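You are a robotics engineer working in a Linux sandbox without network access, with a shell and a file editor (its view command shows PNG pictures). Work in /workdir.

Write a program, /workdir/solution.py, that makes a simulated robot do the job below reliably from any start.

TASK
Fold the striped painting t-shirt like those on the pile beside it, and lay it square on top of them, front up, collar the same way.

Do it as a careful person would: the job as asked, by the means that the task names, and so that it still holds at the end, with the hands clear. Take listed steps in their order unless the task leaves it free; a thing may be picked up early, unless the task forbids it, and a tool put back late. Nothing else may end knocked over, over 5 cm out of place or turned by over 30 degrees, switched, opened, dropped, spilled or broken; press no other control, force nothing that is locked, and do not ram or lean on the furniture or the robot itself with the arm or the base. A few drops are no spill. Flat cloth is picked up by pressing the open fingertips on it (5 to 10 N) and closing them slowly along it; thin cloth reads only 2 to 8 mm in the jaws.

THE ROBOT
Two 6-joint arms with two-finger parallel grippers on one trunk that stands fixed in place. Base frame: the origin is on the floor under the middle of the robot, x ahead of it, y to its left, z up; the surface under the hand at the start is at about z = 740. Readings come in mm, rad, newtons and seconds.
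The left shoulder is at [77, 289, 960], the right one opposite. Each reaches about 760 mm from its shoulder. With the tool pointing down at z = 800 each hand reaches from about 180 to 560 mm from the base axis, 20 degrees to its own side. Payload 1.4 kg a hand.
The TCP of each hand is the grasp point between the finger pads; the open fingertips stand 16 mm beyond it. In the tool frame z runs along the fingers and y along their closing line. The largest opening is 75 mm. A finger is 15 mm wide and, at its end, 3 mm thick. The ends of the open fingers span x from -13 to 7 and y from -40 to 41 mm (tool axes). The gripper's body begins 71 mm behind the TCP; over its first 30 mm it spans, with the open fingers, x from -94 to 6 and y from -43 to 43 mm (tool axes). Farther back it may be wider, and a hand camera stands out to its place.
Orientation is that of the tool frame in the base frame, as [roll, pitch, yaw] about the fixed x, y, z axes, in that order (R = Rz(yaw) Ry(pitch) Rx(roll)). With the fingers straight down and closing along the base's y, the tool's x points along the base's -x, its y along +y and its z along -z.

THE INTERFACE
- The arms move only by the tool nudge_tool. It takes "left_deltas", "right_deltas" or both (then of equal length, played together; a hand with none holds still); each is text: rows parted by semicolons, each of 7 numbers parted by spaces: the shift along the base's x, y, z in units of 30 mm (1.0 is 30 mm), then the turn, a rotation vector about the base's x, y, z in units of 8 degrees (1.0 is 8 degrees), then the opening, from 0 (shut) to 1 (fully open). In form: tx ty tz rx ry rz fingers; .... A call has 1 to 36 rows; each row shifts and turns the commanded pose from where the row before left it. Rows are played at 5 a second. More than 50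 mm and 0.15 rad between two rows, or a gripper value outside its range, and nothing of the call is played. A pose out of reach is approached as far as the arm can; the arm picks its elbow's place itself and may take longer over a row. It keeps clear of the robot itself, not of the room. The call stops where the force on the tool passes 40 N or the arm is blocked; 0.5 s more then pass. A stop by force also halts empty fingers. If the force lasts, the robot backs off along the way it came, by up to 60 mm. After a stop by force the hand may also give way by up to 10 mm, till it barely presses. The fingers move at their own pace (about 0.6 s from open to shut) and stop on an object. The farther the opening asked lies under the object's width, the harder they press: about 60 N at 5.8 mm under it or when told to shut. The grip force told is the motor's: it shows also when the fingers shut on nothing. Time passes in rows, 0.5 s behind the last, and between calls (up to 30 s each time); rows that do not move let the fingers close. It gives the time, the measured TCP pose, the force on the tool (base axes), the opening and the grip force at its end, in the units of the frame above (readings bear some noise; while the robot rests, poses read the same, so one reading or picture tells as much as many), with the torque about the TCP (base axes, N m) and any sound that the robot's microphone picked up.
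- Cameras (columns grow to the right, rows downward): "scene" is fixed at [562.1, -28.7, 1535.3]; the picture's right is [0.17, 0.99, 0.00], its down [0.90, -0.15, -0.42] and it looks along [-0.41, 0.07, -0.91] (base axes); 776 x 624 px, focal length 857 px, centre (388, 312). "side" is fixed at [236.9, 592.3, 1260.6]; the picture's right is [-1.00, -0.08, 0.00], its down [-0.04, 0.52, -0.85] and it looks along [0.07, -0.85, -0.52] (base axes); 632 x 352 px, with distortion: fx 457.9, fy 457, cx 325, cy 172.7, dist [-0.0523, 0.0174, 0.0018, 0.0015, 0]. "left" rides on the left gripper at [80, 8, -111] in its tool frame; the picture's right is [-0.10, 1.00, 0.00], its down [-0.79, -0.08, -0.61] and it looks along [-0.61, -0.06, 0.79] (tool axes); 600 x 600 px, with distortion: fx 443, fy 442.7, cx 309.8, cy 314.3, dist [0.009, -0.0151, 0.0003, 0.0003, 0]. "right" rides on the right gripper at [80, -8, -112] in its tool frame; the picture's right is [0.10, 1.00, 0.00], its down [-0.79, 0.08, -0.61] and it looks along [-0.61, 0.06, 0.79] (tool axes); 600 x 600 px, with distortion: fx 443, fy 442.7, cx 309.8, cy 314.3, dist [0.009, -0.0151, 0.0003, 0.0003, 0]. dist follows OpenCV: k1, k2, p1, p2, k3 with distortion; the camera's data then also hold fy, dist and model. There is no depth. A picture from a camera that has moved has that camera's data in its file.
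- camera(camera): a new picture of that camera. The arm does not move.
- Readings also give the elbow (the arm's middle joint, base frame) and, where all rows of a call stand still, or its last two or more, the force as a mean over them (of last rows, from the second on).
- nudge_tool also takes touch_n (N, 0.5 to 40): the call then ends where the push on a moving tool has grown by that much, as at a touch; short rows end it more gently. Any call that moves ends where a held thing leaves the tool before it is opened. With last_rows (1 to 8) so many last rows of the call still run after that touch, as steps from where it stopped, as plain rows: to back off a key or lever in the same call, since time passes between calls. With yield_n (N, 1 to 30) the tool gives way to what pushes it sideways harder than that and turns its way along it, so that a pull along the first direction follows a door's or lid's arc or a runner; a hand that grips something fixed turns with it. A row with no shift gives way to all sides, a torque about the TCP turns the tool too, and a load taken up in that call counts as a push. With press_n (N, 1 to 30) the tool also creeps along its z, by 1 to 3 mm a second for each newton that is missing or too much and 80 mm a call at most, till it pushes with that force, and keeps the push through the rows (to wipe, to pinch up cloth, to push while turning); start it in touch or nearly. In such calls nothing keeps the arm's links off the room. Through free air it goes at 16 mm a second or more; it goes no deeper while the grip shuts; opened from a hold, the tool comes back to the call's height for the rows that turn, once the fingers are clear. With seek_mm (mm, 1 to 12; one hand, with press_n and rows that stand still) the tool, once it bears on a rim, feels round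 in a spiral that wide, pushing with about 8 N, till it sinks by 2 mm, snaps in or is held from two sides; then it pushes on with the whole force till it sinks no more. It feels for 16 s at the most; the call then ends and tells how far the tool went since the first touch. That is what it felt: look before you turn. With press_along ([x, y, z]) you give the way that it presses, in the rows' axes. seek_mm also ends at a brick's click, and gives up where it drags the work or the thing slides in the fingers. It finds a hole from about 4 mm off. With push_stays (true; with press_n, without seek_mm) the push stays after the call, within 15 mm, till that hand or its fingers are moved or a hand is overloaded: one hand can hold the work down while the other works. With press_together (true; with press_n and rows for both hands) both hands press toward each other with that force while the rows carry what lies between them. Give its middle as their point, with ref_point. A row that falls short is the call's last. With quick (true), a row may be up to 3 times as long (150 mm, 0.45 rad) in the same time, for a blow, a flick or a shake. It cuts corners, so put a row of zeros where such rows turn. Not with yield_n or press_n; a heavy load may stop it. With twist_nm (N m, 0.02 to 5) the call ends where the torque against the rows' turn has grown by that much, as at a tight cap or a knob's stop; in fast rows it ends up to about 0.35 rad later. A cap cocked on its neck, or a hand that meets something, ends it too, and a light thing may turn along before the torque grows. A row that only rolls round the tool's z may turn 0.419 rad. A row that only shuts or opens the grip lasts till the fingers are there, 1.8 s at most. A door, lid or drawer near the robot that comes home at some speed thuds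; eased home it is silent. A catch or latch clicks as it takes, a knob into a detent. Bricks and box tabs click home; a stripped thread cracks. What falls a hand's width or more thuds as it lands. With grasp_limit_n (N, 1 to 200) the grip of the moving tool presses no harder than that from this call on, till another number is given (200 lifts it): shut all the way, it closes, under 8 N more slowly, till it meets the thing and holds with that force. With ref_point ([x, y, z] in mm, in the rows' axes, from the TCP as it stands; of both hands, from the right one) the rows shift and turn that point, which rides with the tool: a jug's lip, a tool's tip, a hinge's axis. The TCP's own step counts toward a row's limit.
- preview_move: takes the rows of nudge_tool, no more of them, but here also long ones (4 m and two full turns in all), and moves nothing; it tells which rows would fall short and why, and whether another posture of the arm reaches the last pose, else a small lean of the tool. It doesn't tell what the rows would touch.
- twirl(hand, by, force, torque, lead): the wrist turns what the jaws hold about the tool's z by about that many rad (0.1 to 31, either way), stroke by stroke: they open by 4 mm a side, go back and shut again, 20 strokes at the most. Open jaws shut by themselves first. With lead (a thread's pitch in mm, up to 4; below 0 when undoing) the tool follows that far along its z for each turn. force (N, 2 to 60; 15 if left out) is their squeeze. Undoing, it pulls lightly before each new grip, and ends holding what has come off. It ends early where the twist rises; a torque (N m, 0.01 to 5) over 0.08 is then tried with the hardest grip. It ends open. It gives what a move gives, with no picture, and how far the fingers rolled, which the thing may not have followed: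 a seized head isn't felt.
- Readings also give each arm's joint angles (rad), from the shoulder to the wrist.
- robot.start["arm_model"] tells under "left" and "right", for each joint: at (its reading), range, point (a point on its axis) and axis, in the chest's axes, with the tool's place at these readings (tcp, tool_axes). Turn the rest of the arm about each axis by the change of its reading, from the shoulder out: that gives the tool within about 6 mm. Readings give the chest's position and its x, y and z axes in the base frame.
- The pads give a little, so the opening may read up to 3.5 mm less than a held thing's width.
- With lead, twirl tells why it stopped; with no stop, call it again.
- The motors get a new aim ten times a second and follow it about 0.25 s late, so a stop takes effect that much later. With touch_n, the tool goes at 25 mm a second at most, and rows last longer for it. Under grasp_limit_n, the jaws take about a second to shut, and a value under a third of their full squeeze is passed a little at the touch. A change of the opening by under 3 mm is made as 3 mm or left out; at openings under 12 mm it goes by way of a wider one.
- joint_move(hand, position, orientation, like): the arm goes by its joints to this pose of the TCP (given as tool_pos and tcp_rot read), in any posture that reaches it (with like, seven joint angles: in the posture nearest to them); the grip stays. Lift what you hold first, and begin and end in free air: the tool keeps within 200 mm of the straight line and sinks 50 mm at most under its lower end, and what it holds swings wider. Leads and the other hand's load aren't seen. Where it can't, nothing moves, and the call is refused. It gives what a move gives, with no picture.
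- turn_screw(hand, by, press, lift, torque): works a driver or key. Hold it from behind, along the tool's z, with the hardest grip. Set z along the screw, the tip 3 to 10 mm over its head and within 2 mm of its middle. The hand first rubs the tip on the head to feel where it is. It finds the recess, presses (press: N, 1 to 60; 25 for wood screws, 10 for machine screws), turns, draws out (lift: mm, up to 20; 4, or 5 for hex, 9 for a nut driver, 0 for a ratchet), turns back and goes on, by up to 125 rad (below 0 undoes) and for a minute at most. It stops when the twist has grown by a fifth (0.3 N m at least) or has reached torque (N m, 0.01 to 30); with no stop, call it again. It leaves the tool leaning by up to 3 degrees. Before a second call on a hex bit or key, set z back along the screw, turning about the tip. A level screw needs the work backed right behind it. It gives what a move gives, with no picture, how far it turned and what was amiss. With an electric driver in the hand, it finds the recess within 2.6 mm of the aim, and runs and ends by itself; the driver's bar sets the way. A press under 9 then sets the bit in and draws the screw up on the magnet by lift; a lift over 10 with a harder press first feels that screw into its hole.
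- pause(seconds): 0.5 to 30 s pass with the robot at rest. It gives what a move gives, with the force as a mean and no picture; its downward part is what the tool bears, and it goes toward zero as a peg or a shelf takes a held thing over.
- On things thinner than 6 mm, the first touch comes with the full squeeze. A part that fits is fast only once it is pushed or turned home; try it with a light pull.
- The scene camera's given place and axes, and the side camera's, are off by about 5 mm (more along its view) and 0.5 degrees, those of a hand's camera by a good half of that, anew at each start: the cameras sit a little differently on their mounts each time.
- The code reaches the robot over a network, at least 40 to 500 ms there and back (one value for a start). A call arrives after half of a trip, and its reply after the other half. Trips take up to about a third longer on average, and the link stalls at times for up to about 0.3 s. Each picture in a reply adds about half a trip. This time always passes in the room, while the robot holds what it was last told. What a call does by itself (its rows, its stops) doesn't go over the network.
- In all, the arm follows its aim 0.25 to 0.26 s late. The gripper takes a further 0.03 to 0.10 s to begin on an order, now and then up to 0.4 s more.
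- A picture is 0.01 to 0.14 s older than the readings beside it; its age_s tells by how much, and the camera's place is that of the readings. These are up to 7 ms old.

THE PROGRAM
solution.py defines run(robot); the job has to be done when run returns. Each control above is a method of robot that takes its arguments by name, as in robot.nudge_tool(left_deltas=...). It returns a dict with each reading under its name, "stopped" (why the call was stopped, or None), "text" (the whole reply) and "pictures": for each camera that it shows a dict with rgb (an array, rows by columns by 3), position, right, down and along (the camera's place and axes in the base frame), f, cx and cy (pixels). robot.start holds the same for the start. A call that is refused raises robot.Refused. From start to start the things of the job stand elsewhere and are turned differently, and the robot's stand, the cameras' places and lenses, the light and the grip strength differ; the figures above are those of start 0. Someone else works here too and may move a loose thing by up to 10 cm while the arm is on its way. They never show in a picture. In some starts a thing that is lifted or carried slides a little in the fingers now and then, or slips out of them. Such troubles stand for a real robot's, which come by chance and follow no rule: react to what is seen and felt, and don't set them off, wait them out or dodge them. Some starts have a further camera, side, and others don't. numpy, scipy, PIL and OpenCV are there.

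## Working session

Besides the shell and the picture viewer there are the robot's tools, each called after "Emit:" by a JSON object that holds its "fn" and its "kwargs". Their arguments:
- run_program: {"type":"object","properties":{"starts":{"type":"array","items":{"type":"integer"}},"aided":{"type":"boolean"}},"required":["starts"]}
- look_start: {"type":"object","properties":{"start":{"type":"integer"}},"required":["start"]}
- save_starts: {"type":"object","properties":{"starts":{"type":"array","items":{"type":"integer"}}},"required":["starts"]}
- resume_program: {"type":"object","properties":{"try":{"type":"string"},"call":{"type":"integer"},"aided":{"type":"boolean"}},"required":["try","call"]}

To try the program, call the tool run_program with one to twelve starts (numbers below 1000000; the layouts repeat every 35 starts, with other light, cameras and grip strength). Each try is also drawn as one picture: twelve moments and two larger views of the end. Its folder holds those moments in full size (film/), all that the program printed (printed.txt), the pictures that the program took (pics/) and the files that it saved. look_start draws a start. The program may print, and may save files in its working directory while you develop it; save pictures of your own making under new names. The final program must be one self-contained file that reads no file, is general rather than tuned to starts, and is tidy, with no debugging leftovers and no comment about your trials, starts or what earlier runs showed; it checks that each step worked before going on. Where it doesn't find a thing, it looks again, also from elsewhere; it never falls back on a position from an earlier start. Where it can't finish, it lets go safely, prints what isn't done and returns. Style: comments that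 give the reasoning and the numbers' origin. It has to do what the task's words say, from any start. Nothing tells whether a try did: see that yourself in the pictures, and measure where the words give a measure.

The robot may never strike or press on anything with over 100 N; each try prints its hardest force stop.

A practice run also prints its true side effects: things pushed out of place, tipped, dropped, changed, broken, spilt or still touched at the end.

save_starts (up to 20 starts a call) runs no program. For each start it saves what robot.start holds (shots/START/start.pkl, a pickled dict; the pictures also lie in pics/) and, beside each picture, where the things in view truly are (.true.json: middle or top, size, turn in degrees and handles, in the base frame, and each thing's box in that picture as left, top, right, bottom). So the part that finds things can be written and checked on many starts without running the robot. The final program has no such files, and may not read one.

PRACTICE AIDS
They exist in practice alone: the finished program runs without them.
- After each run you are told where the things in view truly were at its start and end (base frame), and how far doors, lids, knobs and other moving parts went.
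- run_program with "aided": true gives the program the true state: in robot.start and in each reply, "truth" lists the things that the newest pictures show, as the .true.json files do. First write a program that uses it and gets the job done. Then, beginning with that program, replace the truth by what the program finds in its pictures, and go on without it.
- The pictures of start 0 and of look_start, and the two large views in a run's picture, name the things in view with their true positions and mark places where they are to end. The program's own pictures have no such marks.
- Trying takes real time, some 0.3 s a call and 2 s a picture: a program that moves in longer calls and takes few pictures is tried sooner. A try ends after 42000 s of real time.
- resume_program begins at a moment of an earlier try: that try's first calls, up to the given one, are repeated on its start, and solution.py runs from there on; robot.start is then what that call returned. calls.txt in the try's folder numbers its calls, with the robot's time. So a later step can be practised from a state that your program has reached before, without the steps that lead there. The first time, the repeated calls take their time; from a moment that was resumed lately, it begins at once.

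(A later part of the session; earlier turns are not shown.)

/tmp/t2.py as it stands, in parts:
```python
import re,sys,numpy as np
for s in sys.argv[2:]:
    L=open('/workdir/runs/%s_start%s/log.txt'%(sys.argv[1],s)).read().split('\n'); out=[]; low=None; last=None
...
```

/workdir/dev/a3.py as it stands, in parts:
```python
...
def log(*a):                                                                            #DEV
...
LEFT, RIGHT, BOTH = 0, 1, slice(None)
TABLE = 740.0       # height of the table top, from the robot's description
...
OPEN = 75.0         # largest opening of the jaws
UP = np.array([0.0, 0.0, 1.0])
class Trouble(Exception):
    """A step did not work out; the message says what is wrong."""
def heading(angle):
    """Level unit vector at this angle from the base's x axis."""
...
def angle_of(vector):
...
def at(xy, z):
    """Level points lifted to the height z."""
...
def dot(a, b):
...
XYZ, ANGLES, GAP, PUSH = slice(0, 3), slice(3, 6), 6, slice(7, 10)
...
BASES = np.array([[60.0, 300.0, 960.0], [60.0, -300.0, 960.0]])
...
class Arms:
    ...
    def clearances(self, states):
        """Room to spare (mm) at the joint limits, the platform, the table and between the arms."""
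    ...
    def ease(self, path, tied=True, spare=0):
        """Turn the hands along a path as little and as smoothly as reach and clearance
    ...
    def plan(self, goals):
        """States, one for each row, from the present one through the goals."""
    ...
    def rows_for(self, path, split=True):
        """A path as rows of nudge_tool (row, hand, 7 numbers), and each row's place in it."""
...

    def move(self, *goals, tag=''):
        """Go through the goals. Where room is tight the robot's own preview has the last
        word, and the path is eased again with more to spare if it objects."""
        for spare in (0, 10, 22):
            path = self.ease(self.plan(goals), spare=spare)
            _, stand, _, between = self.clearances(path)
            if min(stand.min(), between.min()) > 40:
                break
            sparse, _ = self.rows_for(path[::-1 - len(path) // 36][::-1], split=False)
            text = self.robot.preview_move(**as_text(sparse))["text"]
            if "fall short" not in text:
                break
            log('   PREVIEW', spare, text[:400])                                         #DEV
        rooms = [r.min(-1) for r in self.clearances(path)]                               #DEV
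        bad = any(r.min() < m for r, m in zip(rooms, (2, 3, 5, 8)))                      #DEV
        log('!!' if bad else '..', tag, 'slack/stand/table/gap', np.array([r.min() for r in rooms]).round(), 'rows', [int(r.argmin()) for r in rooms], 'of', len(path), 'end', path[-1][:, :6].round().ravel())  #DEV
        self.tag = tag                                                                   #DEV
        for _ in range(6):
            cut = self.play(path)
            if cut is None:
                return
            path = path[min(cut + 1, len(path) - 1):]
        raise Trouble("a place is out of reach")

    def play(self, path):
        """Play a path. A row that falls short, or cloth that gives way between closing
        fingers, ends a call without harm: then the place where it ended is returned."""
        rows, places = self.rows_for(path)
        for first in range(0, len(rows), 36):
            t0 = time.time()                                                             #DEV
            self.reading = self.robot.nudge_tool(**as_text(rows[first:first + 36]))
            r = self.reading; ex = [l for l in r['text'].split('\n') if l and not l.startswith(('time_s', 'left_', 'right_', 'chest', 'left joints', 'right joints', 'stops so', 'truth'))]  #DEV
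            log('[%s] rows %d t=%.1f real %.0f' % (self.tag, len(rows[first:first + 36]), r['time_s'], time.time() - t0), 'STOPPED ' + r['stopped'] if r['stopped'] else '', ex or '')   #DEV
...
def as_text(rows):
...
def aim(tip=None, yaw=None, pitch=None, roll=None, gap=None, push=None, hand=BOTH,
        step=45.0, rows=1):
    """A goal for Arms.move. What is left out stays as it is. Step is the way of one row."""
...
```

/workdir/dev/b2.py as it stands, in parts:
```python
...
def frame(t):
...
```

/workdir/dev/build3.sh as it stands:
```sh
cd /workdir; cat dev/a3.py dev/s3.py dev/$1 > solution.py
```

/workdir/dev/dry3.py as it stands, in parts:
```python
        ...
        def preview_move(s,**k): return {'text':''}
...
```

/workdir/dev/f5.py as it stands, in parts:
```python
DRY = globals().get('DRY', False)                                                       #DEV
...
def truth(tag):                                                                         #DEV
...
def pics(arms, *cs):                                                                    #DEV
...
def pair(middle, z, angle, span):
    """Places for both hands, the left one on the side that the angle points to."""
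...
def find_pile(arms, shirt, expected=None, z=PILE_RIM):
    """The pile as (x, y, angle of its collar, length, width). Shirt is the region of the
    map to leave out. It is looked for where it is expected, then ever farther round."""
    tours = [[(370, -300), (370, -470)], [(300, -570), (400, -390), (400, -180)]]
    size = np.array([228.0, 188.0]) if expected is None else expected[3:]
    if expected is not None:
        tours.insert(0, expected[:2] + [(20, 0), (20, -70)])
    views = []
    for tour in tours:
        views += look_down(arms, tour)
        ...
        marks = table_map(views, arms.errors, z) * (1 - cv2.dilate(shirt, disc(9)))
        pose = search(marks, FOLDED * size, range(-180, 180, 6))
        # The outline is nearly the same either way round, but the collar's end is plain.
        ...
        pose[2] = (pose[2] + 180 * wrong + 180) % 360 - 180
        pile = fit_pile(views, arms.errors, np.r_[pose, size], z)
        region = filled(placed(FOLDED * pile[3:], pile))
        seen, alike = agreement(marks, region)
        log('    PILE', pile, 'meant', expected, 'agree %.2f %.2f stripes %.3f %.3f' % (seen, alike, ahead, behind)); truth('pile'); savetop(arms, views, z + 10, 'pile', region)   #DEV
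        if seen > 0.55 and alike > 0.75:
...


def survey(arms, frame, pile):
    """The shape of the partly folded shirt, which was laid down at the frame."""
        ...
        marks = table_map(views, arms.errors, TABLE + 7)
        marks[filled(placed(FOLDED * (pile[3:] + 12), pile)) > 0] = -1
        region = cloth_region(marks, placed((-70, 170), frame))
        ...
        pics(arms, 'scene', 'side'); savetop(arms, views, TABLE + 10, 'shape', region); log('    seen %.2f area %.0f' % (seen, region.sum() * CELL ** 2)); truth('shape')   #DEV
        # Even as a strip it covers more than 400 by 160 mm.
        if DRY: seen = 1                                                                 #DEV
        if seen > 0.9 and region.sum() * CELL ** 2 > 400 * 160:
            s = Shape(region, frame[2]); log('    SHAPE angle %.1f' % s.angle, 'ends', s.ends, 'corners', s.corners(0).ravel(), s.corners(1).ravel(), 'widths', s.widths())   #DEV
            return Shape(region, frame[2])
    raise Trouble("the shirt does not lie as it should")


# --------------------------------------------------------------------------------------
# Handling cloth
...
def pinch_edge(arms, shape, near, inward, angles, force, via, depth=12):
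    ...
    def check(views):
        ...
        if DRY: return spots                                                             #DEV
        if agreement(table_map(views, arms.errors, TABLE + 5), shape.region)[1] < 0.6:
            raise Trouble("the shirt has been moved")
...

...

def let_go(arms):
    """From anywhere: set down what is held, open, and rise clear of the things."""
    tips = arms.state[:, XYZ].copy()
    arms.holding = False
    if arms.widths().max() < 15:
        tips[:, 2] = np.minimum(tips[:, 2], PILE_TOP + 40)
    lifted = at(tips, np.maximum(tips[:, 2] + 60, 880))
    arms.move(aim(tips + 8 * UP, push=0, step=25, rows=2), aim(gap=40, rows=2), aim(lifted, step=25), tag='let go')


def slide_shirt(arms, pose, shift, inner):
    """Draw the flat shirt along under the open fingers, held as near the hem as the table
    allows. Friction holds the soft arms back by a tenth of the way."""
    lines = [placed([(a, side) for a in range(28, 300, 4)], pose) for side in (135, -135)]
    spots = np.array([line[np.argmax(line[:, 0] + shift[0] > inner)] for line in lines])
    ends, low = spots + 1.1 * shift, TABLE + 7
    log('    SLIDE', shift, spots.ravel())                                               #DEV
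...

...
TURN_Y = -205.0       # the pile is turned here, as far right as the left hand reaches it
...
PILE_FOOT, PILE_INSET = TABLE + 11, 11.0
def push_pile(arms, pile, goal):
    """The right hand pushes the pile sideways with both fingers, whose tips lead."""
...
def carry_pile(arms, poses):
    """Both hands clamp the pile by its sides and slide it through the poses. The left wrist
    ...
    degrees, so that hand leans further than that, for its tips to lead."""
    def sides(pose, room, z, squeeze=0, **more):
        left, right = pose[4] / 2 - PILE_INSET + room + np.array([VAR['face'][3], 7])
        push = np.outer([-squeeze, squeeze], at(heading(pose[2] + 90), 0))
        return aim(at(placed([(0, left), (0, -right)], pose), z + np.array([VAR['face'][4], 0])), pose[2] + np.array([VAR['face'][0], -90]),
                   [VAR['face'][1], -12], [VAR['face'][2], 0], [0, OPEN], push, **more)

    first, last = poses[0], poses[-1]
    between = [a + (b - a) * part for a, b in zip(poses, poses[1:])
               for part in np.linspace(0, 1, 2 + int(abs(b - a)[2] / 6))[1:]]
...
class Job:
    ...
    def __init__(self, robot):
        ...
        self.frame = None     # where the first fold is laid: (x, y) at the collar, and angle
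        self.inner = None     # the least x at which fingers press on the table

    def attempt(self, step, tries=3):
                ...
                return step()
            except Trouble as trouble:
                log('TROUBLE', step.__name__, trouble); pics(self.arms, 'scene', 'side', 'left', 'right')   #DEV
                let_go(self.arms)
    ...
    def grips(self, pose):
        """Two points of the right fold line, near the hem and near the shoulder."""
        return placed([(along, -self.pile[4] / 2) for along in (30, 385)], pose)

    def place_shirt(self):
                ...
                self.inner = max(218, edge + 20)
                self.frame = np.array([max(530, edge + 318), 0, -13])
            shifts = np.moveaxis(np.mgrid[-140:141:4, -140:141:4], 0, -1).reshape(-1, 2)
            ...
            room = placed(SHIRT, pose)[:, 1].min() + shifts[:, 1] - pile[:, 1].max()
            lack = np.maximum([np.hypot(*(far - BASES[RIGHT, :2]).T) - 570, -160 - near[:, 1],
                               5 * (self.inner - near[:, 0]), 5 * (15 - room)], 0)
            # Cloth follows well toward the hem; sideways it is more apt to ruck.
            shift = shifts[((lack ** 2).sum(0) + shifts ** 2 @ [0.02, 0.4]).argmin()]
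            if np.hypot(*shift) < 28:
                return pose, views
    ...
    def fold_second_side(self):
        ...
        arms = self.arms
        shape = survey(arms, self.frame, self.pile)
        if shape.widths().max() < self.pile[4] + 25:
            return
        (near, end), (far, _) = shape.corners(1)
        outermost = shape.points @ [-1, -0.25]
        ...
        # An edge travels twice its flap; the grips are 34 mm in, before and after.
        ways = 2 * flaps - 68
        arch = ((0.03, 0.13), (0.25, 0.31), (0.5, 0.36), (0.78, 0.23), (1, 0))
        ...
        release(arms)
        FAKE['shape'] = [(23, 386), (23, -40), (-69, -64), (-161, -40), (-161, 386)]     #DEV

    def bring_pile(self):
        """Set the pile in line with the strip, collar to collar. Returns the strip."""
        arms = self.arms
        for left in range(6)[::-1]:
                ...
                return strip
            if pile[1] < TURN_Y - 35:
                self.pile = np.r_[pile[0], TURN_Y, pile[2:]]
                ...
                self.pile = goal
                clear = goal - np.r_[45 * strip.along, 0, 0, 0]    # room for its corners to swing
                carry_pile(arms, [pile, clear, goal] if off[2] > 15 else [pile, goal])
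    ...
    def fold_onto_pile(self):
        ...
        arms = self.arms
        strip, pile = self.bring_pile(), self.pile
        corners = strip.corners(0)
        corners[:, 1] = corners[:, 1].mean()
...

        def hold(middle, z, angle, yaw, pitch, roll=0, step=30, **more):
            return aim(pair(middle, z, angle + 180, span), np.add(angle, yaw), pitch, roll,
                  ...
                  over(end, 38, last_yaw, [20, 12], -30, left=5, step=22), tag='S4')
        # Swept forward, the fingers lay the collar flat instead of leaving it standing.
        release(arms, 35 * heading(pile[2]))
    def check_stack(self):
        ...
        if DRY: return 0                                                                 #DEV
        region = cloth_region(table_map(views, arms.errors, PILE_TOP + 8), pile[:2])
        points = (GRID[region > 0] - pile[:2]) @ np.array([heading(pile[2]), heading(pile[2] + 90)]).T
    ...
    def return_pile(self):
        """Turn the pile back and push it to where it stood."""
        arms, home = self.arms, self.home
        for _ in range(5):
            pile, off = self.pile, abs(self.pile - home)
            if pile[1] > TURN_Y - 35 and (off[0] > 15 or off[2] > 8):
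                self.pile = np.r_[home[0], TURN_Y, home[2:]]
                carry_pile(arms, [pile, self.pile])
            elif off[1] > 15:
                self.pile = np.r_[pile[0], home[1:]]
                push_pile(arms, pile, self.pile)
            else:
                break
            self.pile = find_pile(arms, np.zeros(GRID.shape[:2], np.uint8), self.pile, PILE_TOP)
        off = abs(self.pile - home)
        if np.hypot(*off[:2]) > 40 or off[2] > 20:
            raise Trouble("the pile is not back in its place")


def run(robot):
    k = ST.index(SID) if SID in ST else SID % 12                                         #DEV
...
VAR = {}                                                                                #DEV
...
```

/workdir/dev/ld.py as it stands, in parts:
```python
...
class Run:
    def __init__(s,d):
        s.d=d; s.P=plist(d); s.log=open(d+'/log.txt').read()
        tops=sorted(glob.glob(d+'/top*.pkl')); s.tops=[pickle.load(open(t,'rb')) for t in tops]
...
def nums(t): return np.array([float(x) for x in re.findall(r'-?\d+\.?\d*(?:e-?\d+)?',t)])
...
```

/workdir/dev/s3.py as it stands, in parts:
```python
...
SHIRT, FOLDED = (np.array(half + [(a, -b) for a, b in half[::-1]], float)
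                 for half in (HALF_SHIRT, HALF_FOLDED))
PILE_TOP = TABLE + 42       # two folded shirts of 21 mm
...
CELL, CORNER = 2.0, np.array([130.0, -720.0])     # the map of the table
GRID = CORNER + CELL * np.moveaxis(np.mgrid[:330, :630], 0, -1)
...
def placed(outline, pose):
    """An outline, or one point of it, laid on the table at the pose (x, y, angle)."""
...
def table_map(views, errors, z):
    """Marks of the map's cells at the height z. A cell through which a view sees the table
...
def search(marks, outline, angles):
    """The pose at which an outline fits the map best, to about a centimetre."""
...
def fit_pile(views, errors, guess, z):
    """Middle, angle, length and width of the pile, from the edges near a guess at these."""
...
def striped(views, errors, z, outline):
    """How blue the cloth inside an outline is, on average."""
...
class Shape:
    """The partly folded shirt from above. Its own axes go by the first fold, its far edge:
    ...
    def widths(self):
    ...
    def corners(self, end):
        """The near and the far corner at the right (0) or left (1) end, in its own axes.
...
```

View /tmp/a.png

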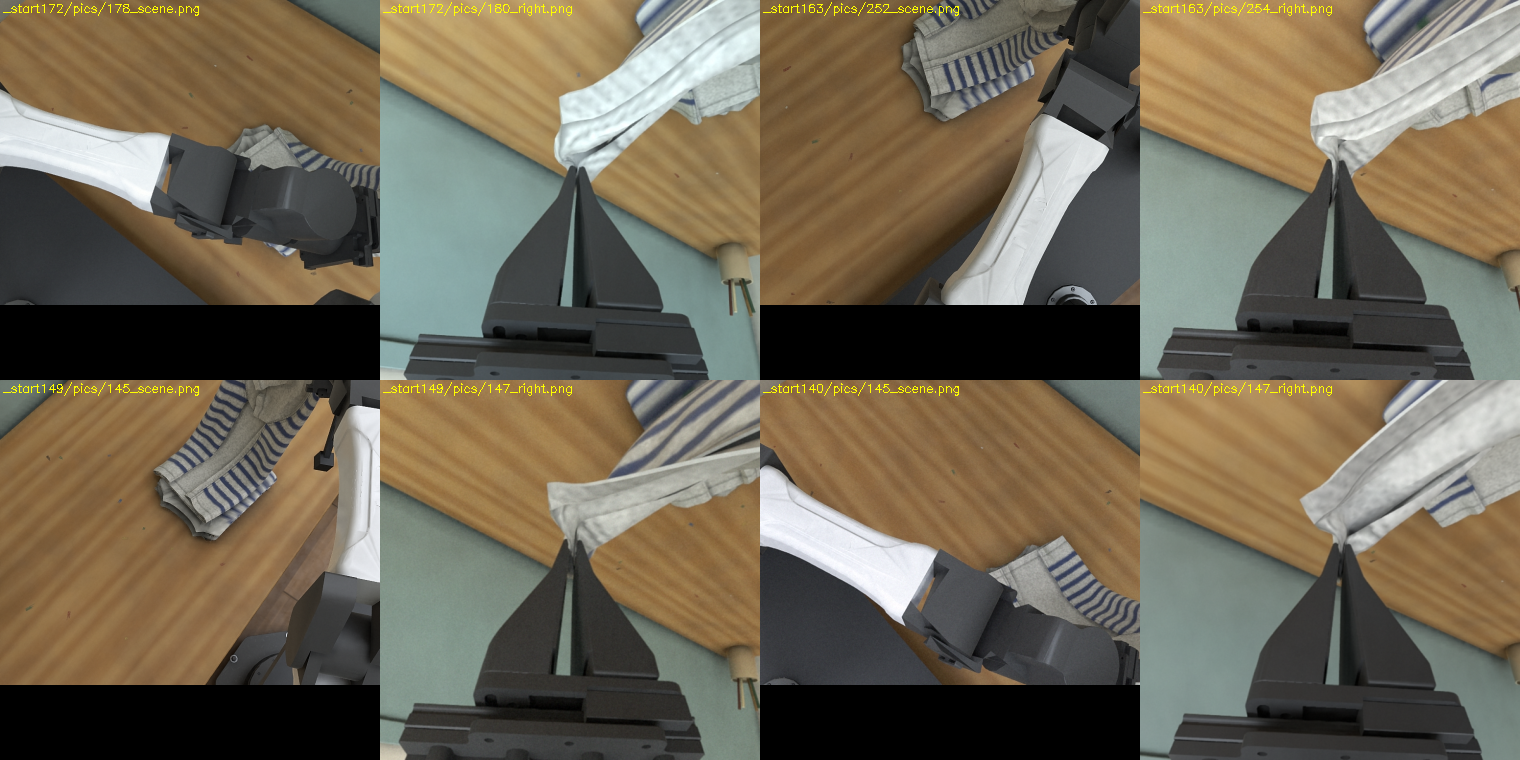

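View /tmp/b.png

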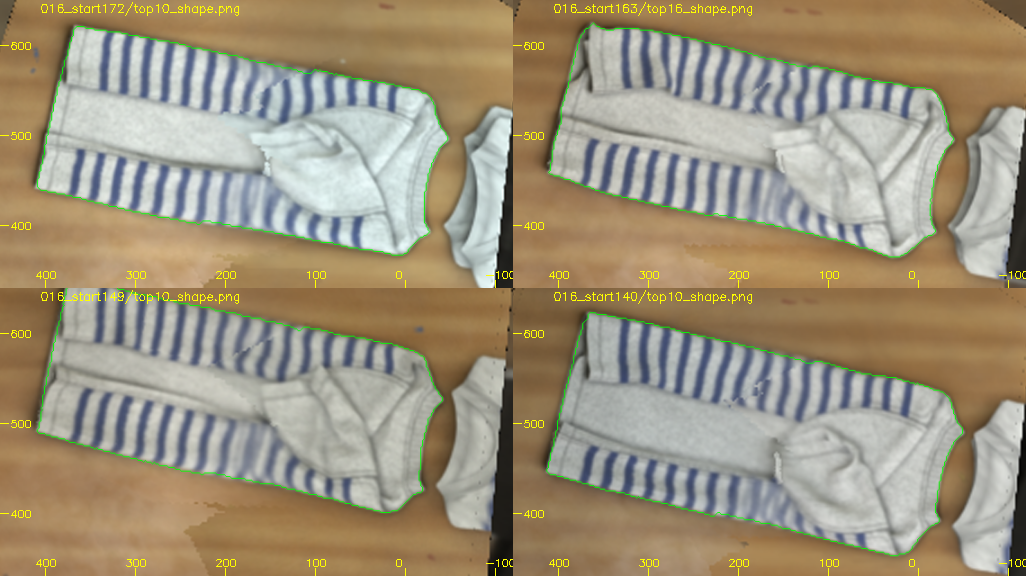

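```bash
cd /workdir; python3 - <<'E'
import sys,re; sys.path.insert(0,'dev')
from ld import *
tiles=[]
for s in (140,150,146,159,163,149,152,168,166,154):
    d='runs/016_start%d'%s; t=open(d+'/log.txt').read(); im=cv2.imread(sorted(glob.glob(d+'/top*_done.png'))[-1])[::-1,::-1].copy()
    for nm,col in (('t up',(0,0,255)),(' low',(255,0,0))):
        u=nums(re.findall(r'TRUTH \w+ %s (.*)'%nm,t)[-1]); P=placed(np.array([(1,1),(1,-1),(-1,-1),(-1,1)])*[114.5,94.5],np.r_[u[:2],u[3]+90])
        cv2.polylines(im,[np.int32((P-CORNER)[:,::-1])],True,col,1)
    r,c=np.int32(u[:2]-CORNER); im=np.pad(im,((100,100),(100,100),(0,0))); T=im[r+100-165:r+100+145,c+100-150:c+100+150][::-1,::-1].copy(); cv2.putText(T,str(s),(5,15),0,.5,(0,255,255),1); tiles.append(T)
cv2.imwrite('/tmp/a.png',np.vstack([np.hstack(tiles[:5]),np.hstack(tiles[5:])]))
E
grep -E "PILE" runs/016_start152/log.txt | tail -3 | cut -c1-150;  grep -E "PILE|OFF" runs/016_start163/log.txt | sed -n 7,14p | cut -c1-150
```

```text
    PILE [ 417.5 -159.7   77.6  222.9  182.8] meant [ 414.1 -163.5   77.2  228.   185.6] agree 0.89 0.99 stripes -0.009 0.048
    PILE [ 338.3 -216.2    6.8  237.3  200. ] meant [ 326.7 -205.     2.   228.   185.6] agree 0.92 0.91 stripes 0.001 0.066
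    PILE [ 360.1 -377.5   88.8  224.8  189.2] meant [ 338.3 -373.4    2.   228.   185.6] agree 0.80 0.89 stripes 0.055 0.044
    OFF [-9.8 -3.6] -0.47694012631536964
    PILE [ 413.3 -162.7   78.9  229.6  185.1] meant [ 422.3 -163.9   77.9  226.8  183.8] agree 0.88 0.99 stripes 0.043 -0.010
    OFF [-8.8 -0.8] 1.0056744442257752
    PILE [ 413.4 -156.9   77.9  228.4  188.8] meant [ 422.1 -163.8   77.9  226.8  183.8] agree 0.74 1.00 stripes 0.039 -0.009
    OFF [-4.7 96.3] 1.1533694288224439
    PILE [ 386.7 -236.6   79.2  229.5  186.6] meant [ 395.9 -251.6   76.7  226.8  183.8] agree 0.85 1.00 stripes 0.045 -0.014
    OFF [-20.3 -79.7] 1.102413077524048
    PILE [ 415.2 -168.6   76.3  228.4  184.5] meant [ 423.1 -162.9   78.1  226.8  183.8] agree 0.91 1.00 stripes -0.009 0.059
```

View /tmp/a.png

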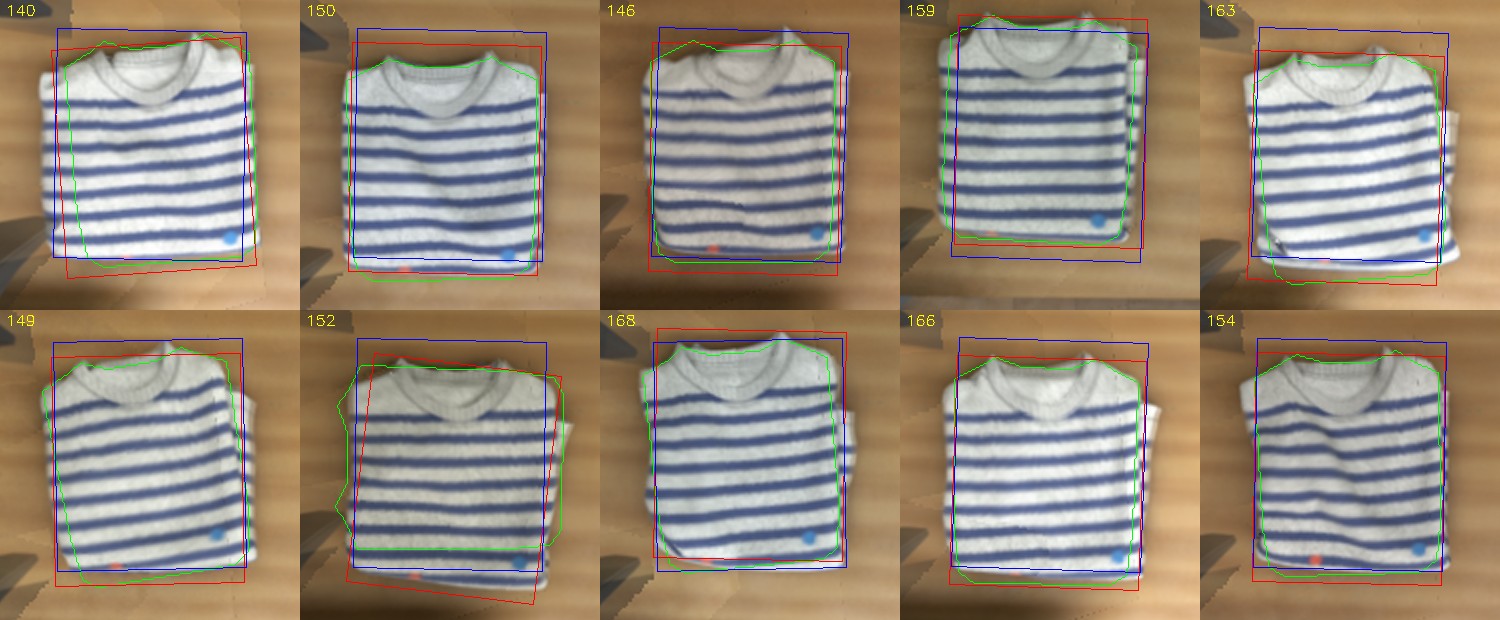

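```bash
cd /workdir
cp /tmp/t2.py dev/an2.py; cp /tmp/t3.py dev/an3.py; cp /tmp/t4.py dev/an4.py
cp dev/s3.py dev/s3_016.py; cp dev/a3.py dev/a3_016.py; cp dev/f5.py dev/f6.py
python3 - <<'E'
def sub(f,a,b):
    t=open(f).read(); assert t.count(a)==1,(f,t.count(a),a); open(f,'w').write(t.replace(a,b))
def between(f,a,b,new):
    t=open(f).read(); i=t.index(a); j=t.index(b,i); open(f,'w').write(t[:i]+new+t[j:])
A='dev/a3.py'
between(A,"    def move(self","    def play(self",'''    def objection(self, path):
        """Whether a path would fall short. Where room is tight, the robot's preview decides."""
        _, stand, _, between = self.clearances(path)
        if min(stand.min(), between.min()) > 40:
            return False
        sparse, _ = self.rows_for(path[::-1 - len(path) // 36][::-1], split=False)
        text = self.robot.preview_move(**as_text(sparse))["text"]
        if "fall short" in text: log('   PREVIEW', text[:300])                           #DEV
        return "fall short" in text

    def move(self, *goals, tag=''):
        """Go through the goals. Each time the robot finds the way too tight, beforehand or
        on the way, the rest is eased again with more room to spare."""
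        path, spare = self.plan(goals), 0
        for _ in range(7):
            eased = self.ease(path, spare=spare)
            if spare < 20 and self.objection(eased):
                spare += 11
                continue
            rooms = [r.min(-1) for r in self.clearances(eased)]; self.tag = tag          #DEV
            bad = any(r.min() < m for r, m in zip(rooms, (2, 3, 5, 8)))                  #DEV
            log('!!' if bad else '..', tag, 'slack/stand/table/gap', np.array([r.min() for r in rooms]).round(), 'spare', spare, 'of', len(path), 'end', eased[-1][:, :6].round().ravel())  #DEV
            cut = self.play(eased)
            if cut is None:
                return
            path = eased[min(cut + 1, len(path) - 1):]
            if "would meet" in self.reading["text"]:
                spare += 11
                if spare > 45:
                    break
        raise Trouble("a place is out of reach")

''')
f='dev/f6.py'
between(f,"        pose = search(marks, FOLDED * size, range(-180, 180, 6))","        pile = fit_pile(",'''        pose = search(marks, FOLDED * size, range(0, 180, 6))
        # The outline is nearly the same all four ways round, but the collar's end is plain.
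        ways = pose[2] + np.arange(4) * 90
        end = [(68, -55), (90, -55), (90, 55), (68, 55)]
        blue = np.array([striped(views, arms.errors, z, placed(end, np.r_[pose[:2], way]))
                         for way in ways])
        way = (ways[(blue - np.roll(blue, 2)).argmin()] + 180) % 360 - 180
        pose = search(marks, FOLDED * size, way + np.arange(-12, 13, 4))
''')
sub(f,"'agree %.2f %.2f stripes %.3f %.3f' % (seen, alike, ahead, behind))","'agree %.2f %.2f stripes' % (seen, alike), (blue * 1000).round())")
sub(f,"FOLDED * (pile[3:] + 12)","FOLDED * (pile[3:] + 24)")
between(f,"        # Even as a strip it covers","    raise Trouble(\"the shirt does not lie as it should\")",'''        if DRY: seen = 1                                                                 #DEV
        # Even as a strip it covers more than 400 by 150 mm, and it keeps its length of 450.
        if seen > 0.9 and region.sum() * CELL ** 2 > 400 * 150:
            shape = Shape(region, frame[2])
            s = shape; log('    SHAPE angle %.1f' % s.angle, 'ends', s.ends, 'corners', s.corners(0).ravel(), s.corners(1).ravel(), 'widths', s.widths())   #DEV
            if abs(np.ptp(shape.ends) - 445) < 45:
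                return shape
''')
sub(f,"shape.region)[1] < 0.6","shape.region)[1] < 0.75")
between(f,"def let_go(arms):","def slide_shirt",'''def let_go(arms):
    """From anywhere: set down what is held, open, and rise clear of the things. Whatever
    stops one of these moves, the others are still tried."""
    tips = arms.state[:, XYZ] + 8 * UP
    if arms.holding:
        tips[:, 2] = np.minimum(tips[:, 2], PILE_TOP + 40)
    arms.holding = False
    lifted = at(tips, np.maximum(tips[:, 2] + 60, 880))
    for goal in (aim(tips, push=0, step=25, rows=2), aim(gap=40, rows=2), aim(lifted, step=25)):
        with contextlib.suppress(Trouble, arms.robot.Refused):
            arms.move(goal, tag='let go')


''')
sub(A,"import re\n","import contextlib\nimport re\n")
sub(f,"ends, low = spots + 1.1 * shift, TABLE + 7","ends, low = spots + 1.05 * shift, TABLE + 7")
sub(f,"by a tenth of the way","by a twentieth of the way")
between(f,"    def sides(pose, room, z, squeeze=0","    first, last = poses[0]",'''    def sides(pose, room, z, squeeze=0, **more):
        left, right = pose[4] / 2 - PILE_INSET + room + np.array([3, 7])
        push = np.outer([-squeeze, squeeze], at(heading(pose[2] + 90), 0))
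        # Under this load the left hand rides up a little and the right one sags.
        return aim(at(placed([(0, left), (0, -right)], pose), z + np.array([-3, 2])),
                   pose[2] - np.array([172, 90]), [0, -12], [40, 0], [0, OPEN], push, **more)

''')
sub(f,"        self.inner = None ","        self.strip = None     # the shirt's shape with both sides folded in\n        self.inner = None ")
sub(f,"            except Trouble as trouble:\n                log('TROUBLE'","            except (Trouble, self.arms.robot.Refused) as trouble:\n                log('TROUBLE'")
sub(f,"return placed([(along, -self.pile[4] / 2) for along in (30, 385)], pose)","return placed([(30, -self.pile[4] / 2), (385, 7 - self.pile[4] / 2)], pose)")
sub(f,"max(530, edge + 318)","max(540, edge + 318)")
between(f,"            lack = np.maximum([np.hypot(*(far","            # Cloth follows well",'''            # The left wrist must stay short of the right arm's plane, where that elbow is.
            beyond = dot(near - BASES[RIGHT, :2], heading(angle_of(far - BASES[RIGHT, :2]) + 90).T)
            lack = np.maximum([np.hypot(*(far - BASES[RIGHT, :2]).T) - 570, 3 * (80 - beyond[:, 0]),
                               -160 - near[:, 1], 5 * (self.inner - near[:, 0]), 5 * (15 - room)], 0)
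''')
sub(f,"            if np.hypot(*shift) < 28:","            log('    PLACE', shift, 'lack', lack[:, (shifts == shift).all(1)].ravel())   #DEV\n            if np.hypot(*shift) < 28:")
sub(f,'''        shape = survey(arms, self.frame, self.pile)
        if shape.widths().max() < self.pile[4] + 25:
            return
''','''        shape = survey(arms, self.frame, self.pile)
''')
sub(f,"ways = 2 * flaps - 68","ways = np.maximum(2 * flaps - 68, 10)")
sub(f,'''(-69, -64), (-161, -40), (-161, 386)]     #DEV
''','''(-69, -64), (-161, -40), (-161, 386)]     #DEV
        self.strip = survey(arms, self.frame, self.pile)
        if self.strip.widths().max() > self.pile[4] + 40:
            raise Trouble("the second side does not stay folded")
''')
between(f,"    def bring_pile(self):","            if pile[1] < TURN_Y - 35:",'''    def bring_pile(self, strip):
        """Set the pile in line with the strip, collar to collar and 26 mm from it."""
        arms = self.arms
        middle = strip.sides(strip.ends.mean()).mean()
        goal = np.r_[[middle, strip.ends[0] - 26 - self.pile[3] / 2] @ strip.axes,
                     strip.angle + 90, self.pile[3:]]
        for left in range(6)[::-1]:
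            pile = self.pile = find_pile(arms, strip.region, self.pile)
            if self.home is None:
                self.home = pile
            off = abs(np.r_[strip.axes @ (pile - goal)[:2], pile[2] - goal[2]])
            log('    OFF', strip.axes @ (pile - goal)[:2], pile[2] - goal[2])             #DEV
            if (off < np.multiply([10, 14, 3], 1 if left > 1 else 1.8)).all():
                return
''')
sub(f,"clear = goal - np.r_[45 * strip.along","clear = goal - np.r_[36 * strip.along")
sub(f,"        strip, pile = self.bring_pile(), self.pile\n","        strip, self.strip = self.strip or survey(arms, self.frame, self.pile), None\n        self.bring_pile(strip)\n        pile = self.pile\n")
between(f,"        def hold(middle, z, angle, yaw, pitch, roll=0","        # Swept forward",'''        # Both sides must be equally taut, or the hem swings aside by 2.4 mm for each mm.
        skew = -np.diff(arms.pose()[0][:, :2] @ strip.along)[0] + VAR['skew']
        log('    skew %.1f' % skew)                                                       #DEV

        def hold(middle, z, slope, angle, yaw, pitch, roll=0, step=30, **more):
            """The cloth leaves the hands at the slope: 0 is to the left, 90 is down."""
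            run, drop = skew * heading(slope)
            tips = pair(middle, z, angle + 180, span)
            tips += np.outer([0.5, -0.5], at(run * heading(angle + 90), -drop))
            return aim(tips, np.add(angle, yaw), pitch, roll, push=0, step=step, **more)

        def over(way, z, slope, *angles, **more):
            """Over the pile, this far in from its collar end."""
            return hold(placed((pile[3] / 2 - way, -aside), pile), PILE_TOP + z, slope,
                        pile[2] - 90, *angles, **more)

        arms.move(hold(middle, 785, 30, strip.angle, yaw, None, rows=2),
                  hold(middle - 4 * strip.along, 900, 50, strip.angle, yaw, [30, 12]),
                  hold(middle - 15 * strip.along, 990, 60, strip.angle, yaw, [35, 15]),
                  over(60, lift, 60, yaw, [45, 15]),
                  over(22 + trail, lift, 60, yaw, [55, 15], step=22), tag='drag')
        pics(arms, 'scene', 'side', 'right'); truth('drag')                              #DEV
        end, last_yaw = VAR['end'], [-10, 40]
        arms.move(over(240, 200, 90, yaw, [50, 15]),
                  over(end + 140, 175, 105, [-35, 42], [40, 15], -10),
                  over(end + 60, 100, 140, last_yaw, [25, 12], -30),
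                  over(end, 38, 170, last_yaw, [20, 12], -30, step=22), tag='S4')
''')
sub(f,"table_map(views, arms.errors, PILE_TOP + 8)","table_map(views, arms.errors, PILE_TOP + 18)")
between(f,"        arms, home = self.arms, self.home\n","def run(robot)",'''        arms, home = self.arms, self.home
        for left in range(5)[::-1]:
            pile = self.pile = find_pile(arms, np.zeros(GRID.shape[:2], np.uint8), self.pile, PILE_TOP)
            off = abs(pile - home)
            if left and pile[1] > TURN_Y - 35 and (off[0] > 20 or off[2] > 10):
                # The push that follows drifts outward by about a centimetre.
                self.pile = np.r_[home[0] - 8, TURN_Y, home[2:]]
                carry_pile(arms, [pile, self.pile])
            elif left and off[1] > 20:
                self.pile = np.r_[pile[0], home[1:]]
                push_pile(arms, pile, self.pile)
            elif np.hypot(*off[:2]) < 40 and off[2] < 20:
                return
        raise Trouble("the pile is not back in its place")


''')
t=open(f).read(); a=t.index('ST = [')
t=t[:a]+"""ST = [190, 195, 199, 180, 207, 193, 196, 206, 209, 184, 205, 188]                       #DEV
VARIANTS = dict(roll=(1, (6, 8)), depth=(2, (7, 11)), lift=(1, (255,)), squeeze=(1, (3, 4, 4)), skew=(4, (-2, -6, -4)), wider=(1, (10,)), trail=(1, (32,)), end=(1, (48,)), flap=(1, ([4, 6],)))   #DEV
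"""
open(f,'w').write(t)
E
bash dev/build3.sh f6.py; python3 dev/dry3.py 15,5,20,24,32,18,9,3,13,30 'PLACE|!!|FAILED|TROUBLE' 2>&1 | grep -v -E "Warning|return _m|ret = " | cut -c1-150 | tr -s ' '
```

```text
15 time 240 cpu 8.7
 PLACE [-96 48] lack [16.2 18.8 0. 13. 0. ]
 PLACE [0 8] lack [20.7 7.2 0. 13. 0. ]
5 time 237 cpu 8.8
 PLACE [-92 32] lack [22.7 22.4 0. 16.8 0. ]
 PLACE [0 8] lack [27.5 11.2 0. 16.8 0. ]
20 time 237 cpu 8.7
 PLACE [-72 -8] lack [7.4 0. 0. 0. 0. ]
 PLACE [ 0 -4] lack [5.4 1.8 0. 0. 0. ]
24 time 237 cpu 8.8
 PLACE [-76 4] lack [2.1 5.4 0. 3.2 0. ]
 PLACE [0 4] lack [4.1 0. 0. 3.2 0. ]
32 time 216 cpu 8.0
 PLACE [0 0] lack [0. 0. 0. 0. 0.]
18 time 215 cpu 7.8
 PLACE [0 0] lack [0. 0. 0. 0. 0.]
!! see pile slack/stand/table/gap [ -8. 238. 231. 131.] spare 0 of 9 end [ 360. 240. 1000. -45. 1. 1. 400. -112. 1045. 73. 1. -14.]
9 time 234 cpu 8.3
 PLACE [-60 -44] lack [45.4 0. 0. 13.8 0. ]
 PLACE [ 0 -4] lack [43.7 0. 0. 13.8 11.6]
3 time 234 cpu 8.2
 PLACE [-72 12] lack [0. 3.9 1.4 0. 0. ]
 PLACE [0 4] lack [0. 0. 0. 0. 0.]
13 time 236 cpu 8.8
 PLACE [-76 0] lack [2.5 0. 0. 0. 0. ]
 PLACE [-4 0] lack [0. 0. 0. 0. 0.]
30 time 212 cpu 7.6
 PLACE [0 0] lack [0. 0. 0. 0. 0.]
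!! see pile slack/stand/table/gap [ -9. 238. 231. 130.] spare 0 of 9 end [ 360. 240. 1000. -45. 1. 1. 400. -112. 1045. 73. -0. -14.]
```

```bash
cd /workdir; ls; wc -l dev/a3.py dev/s3.py dev/f6.py solution.py; cat dev/build3.sh
```

```text
dev
pics
runs
shots
solution.py
start0
   338 dev/a3.py
   262 dev/s3.py
   539 dev/f6.py
  1139 solution.py
  2278 total
cd /workdir; cat dev/a3.py dev/s3.py dev/$1 > solution.py
```

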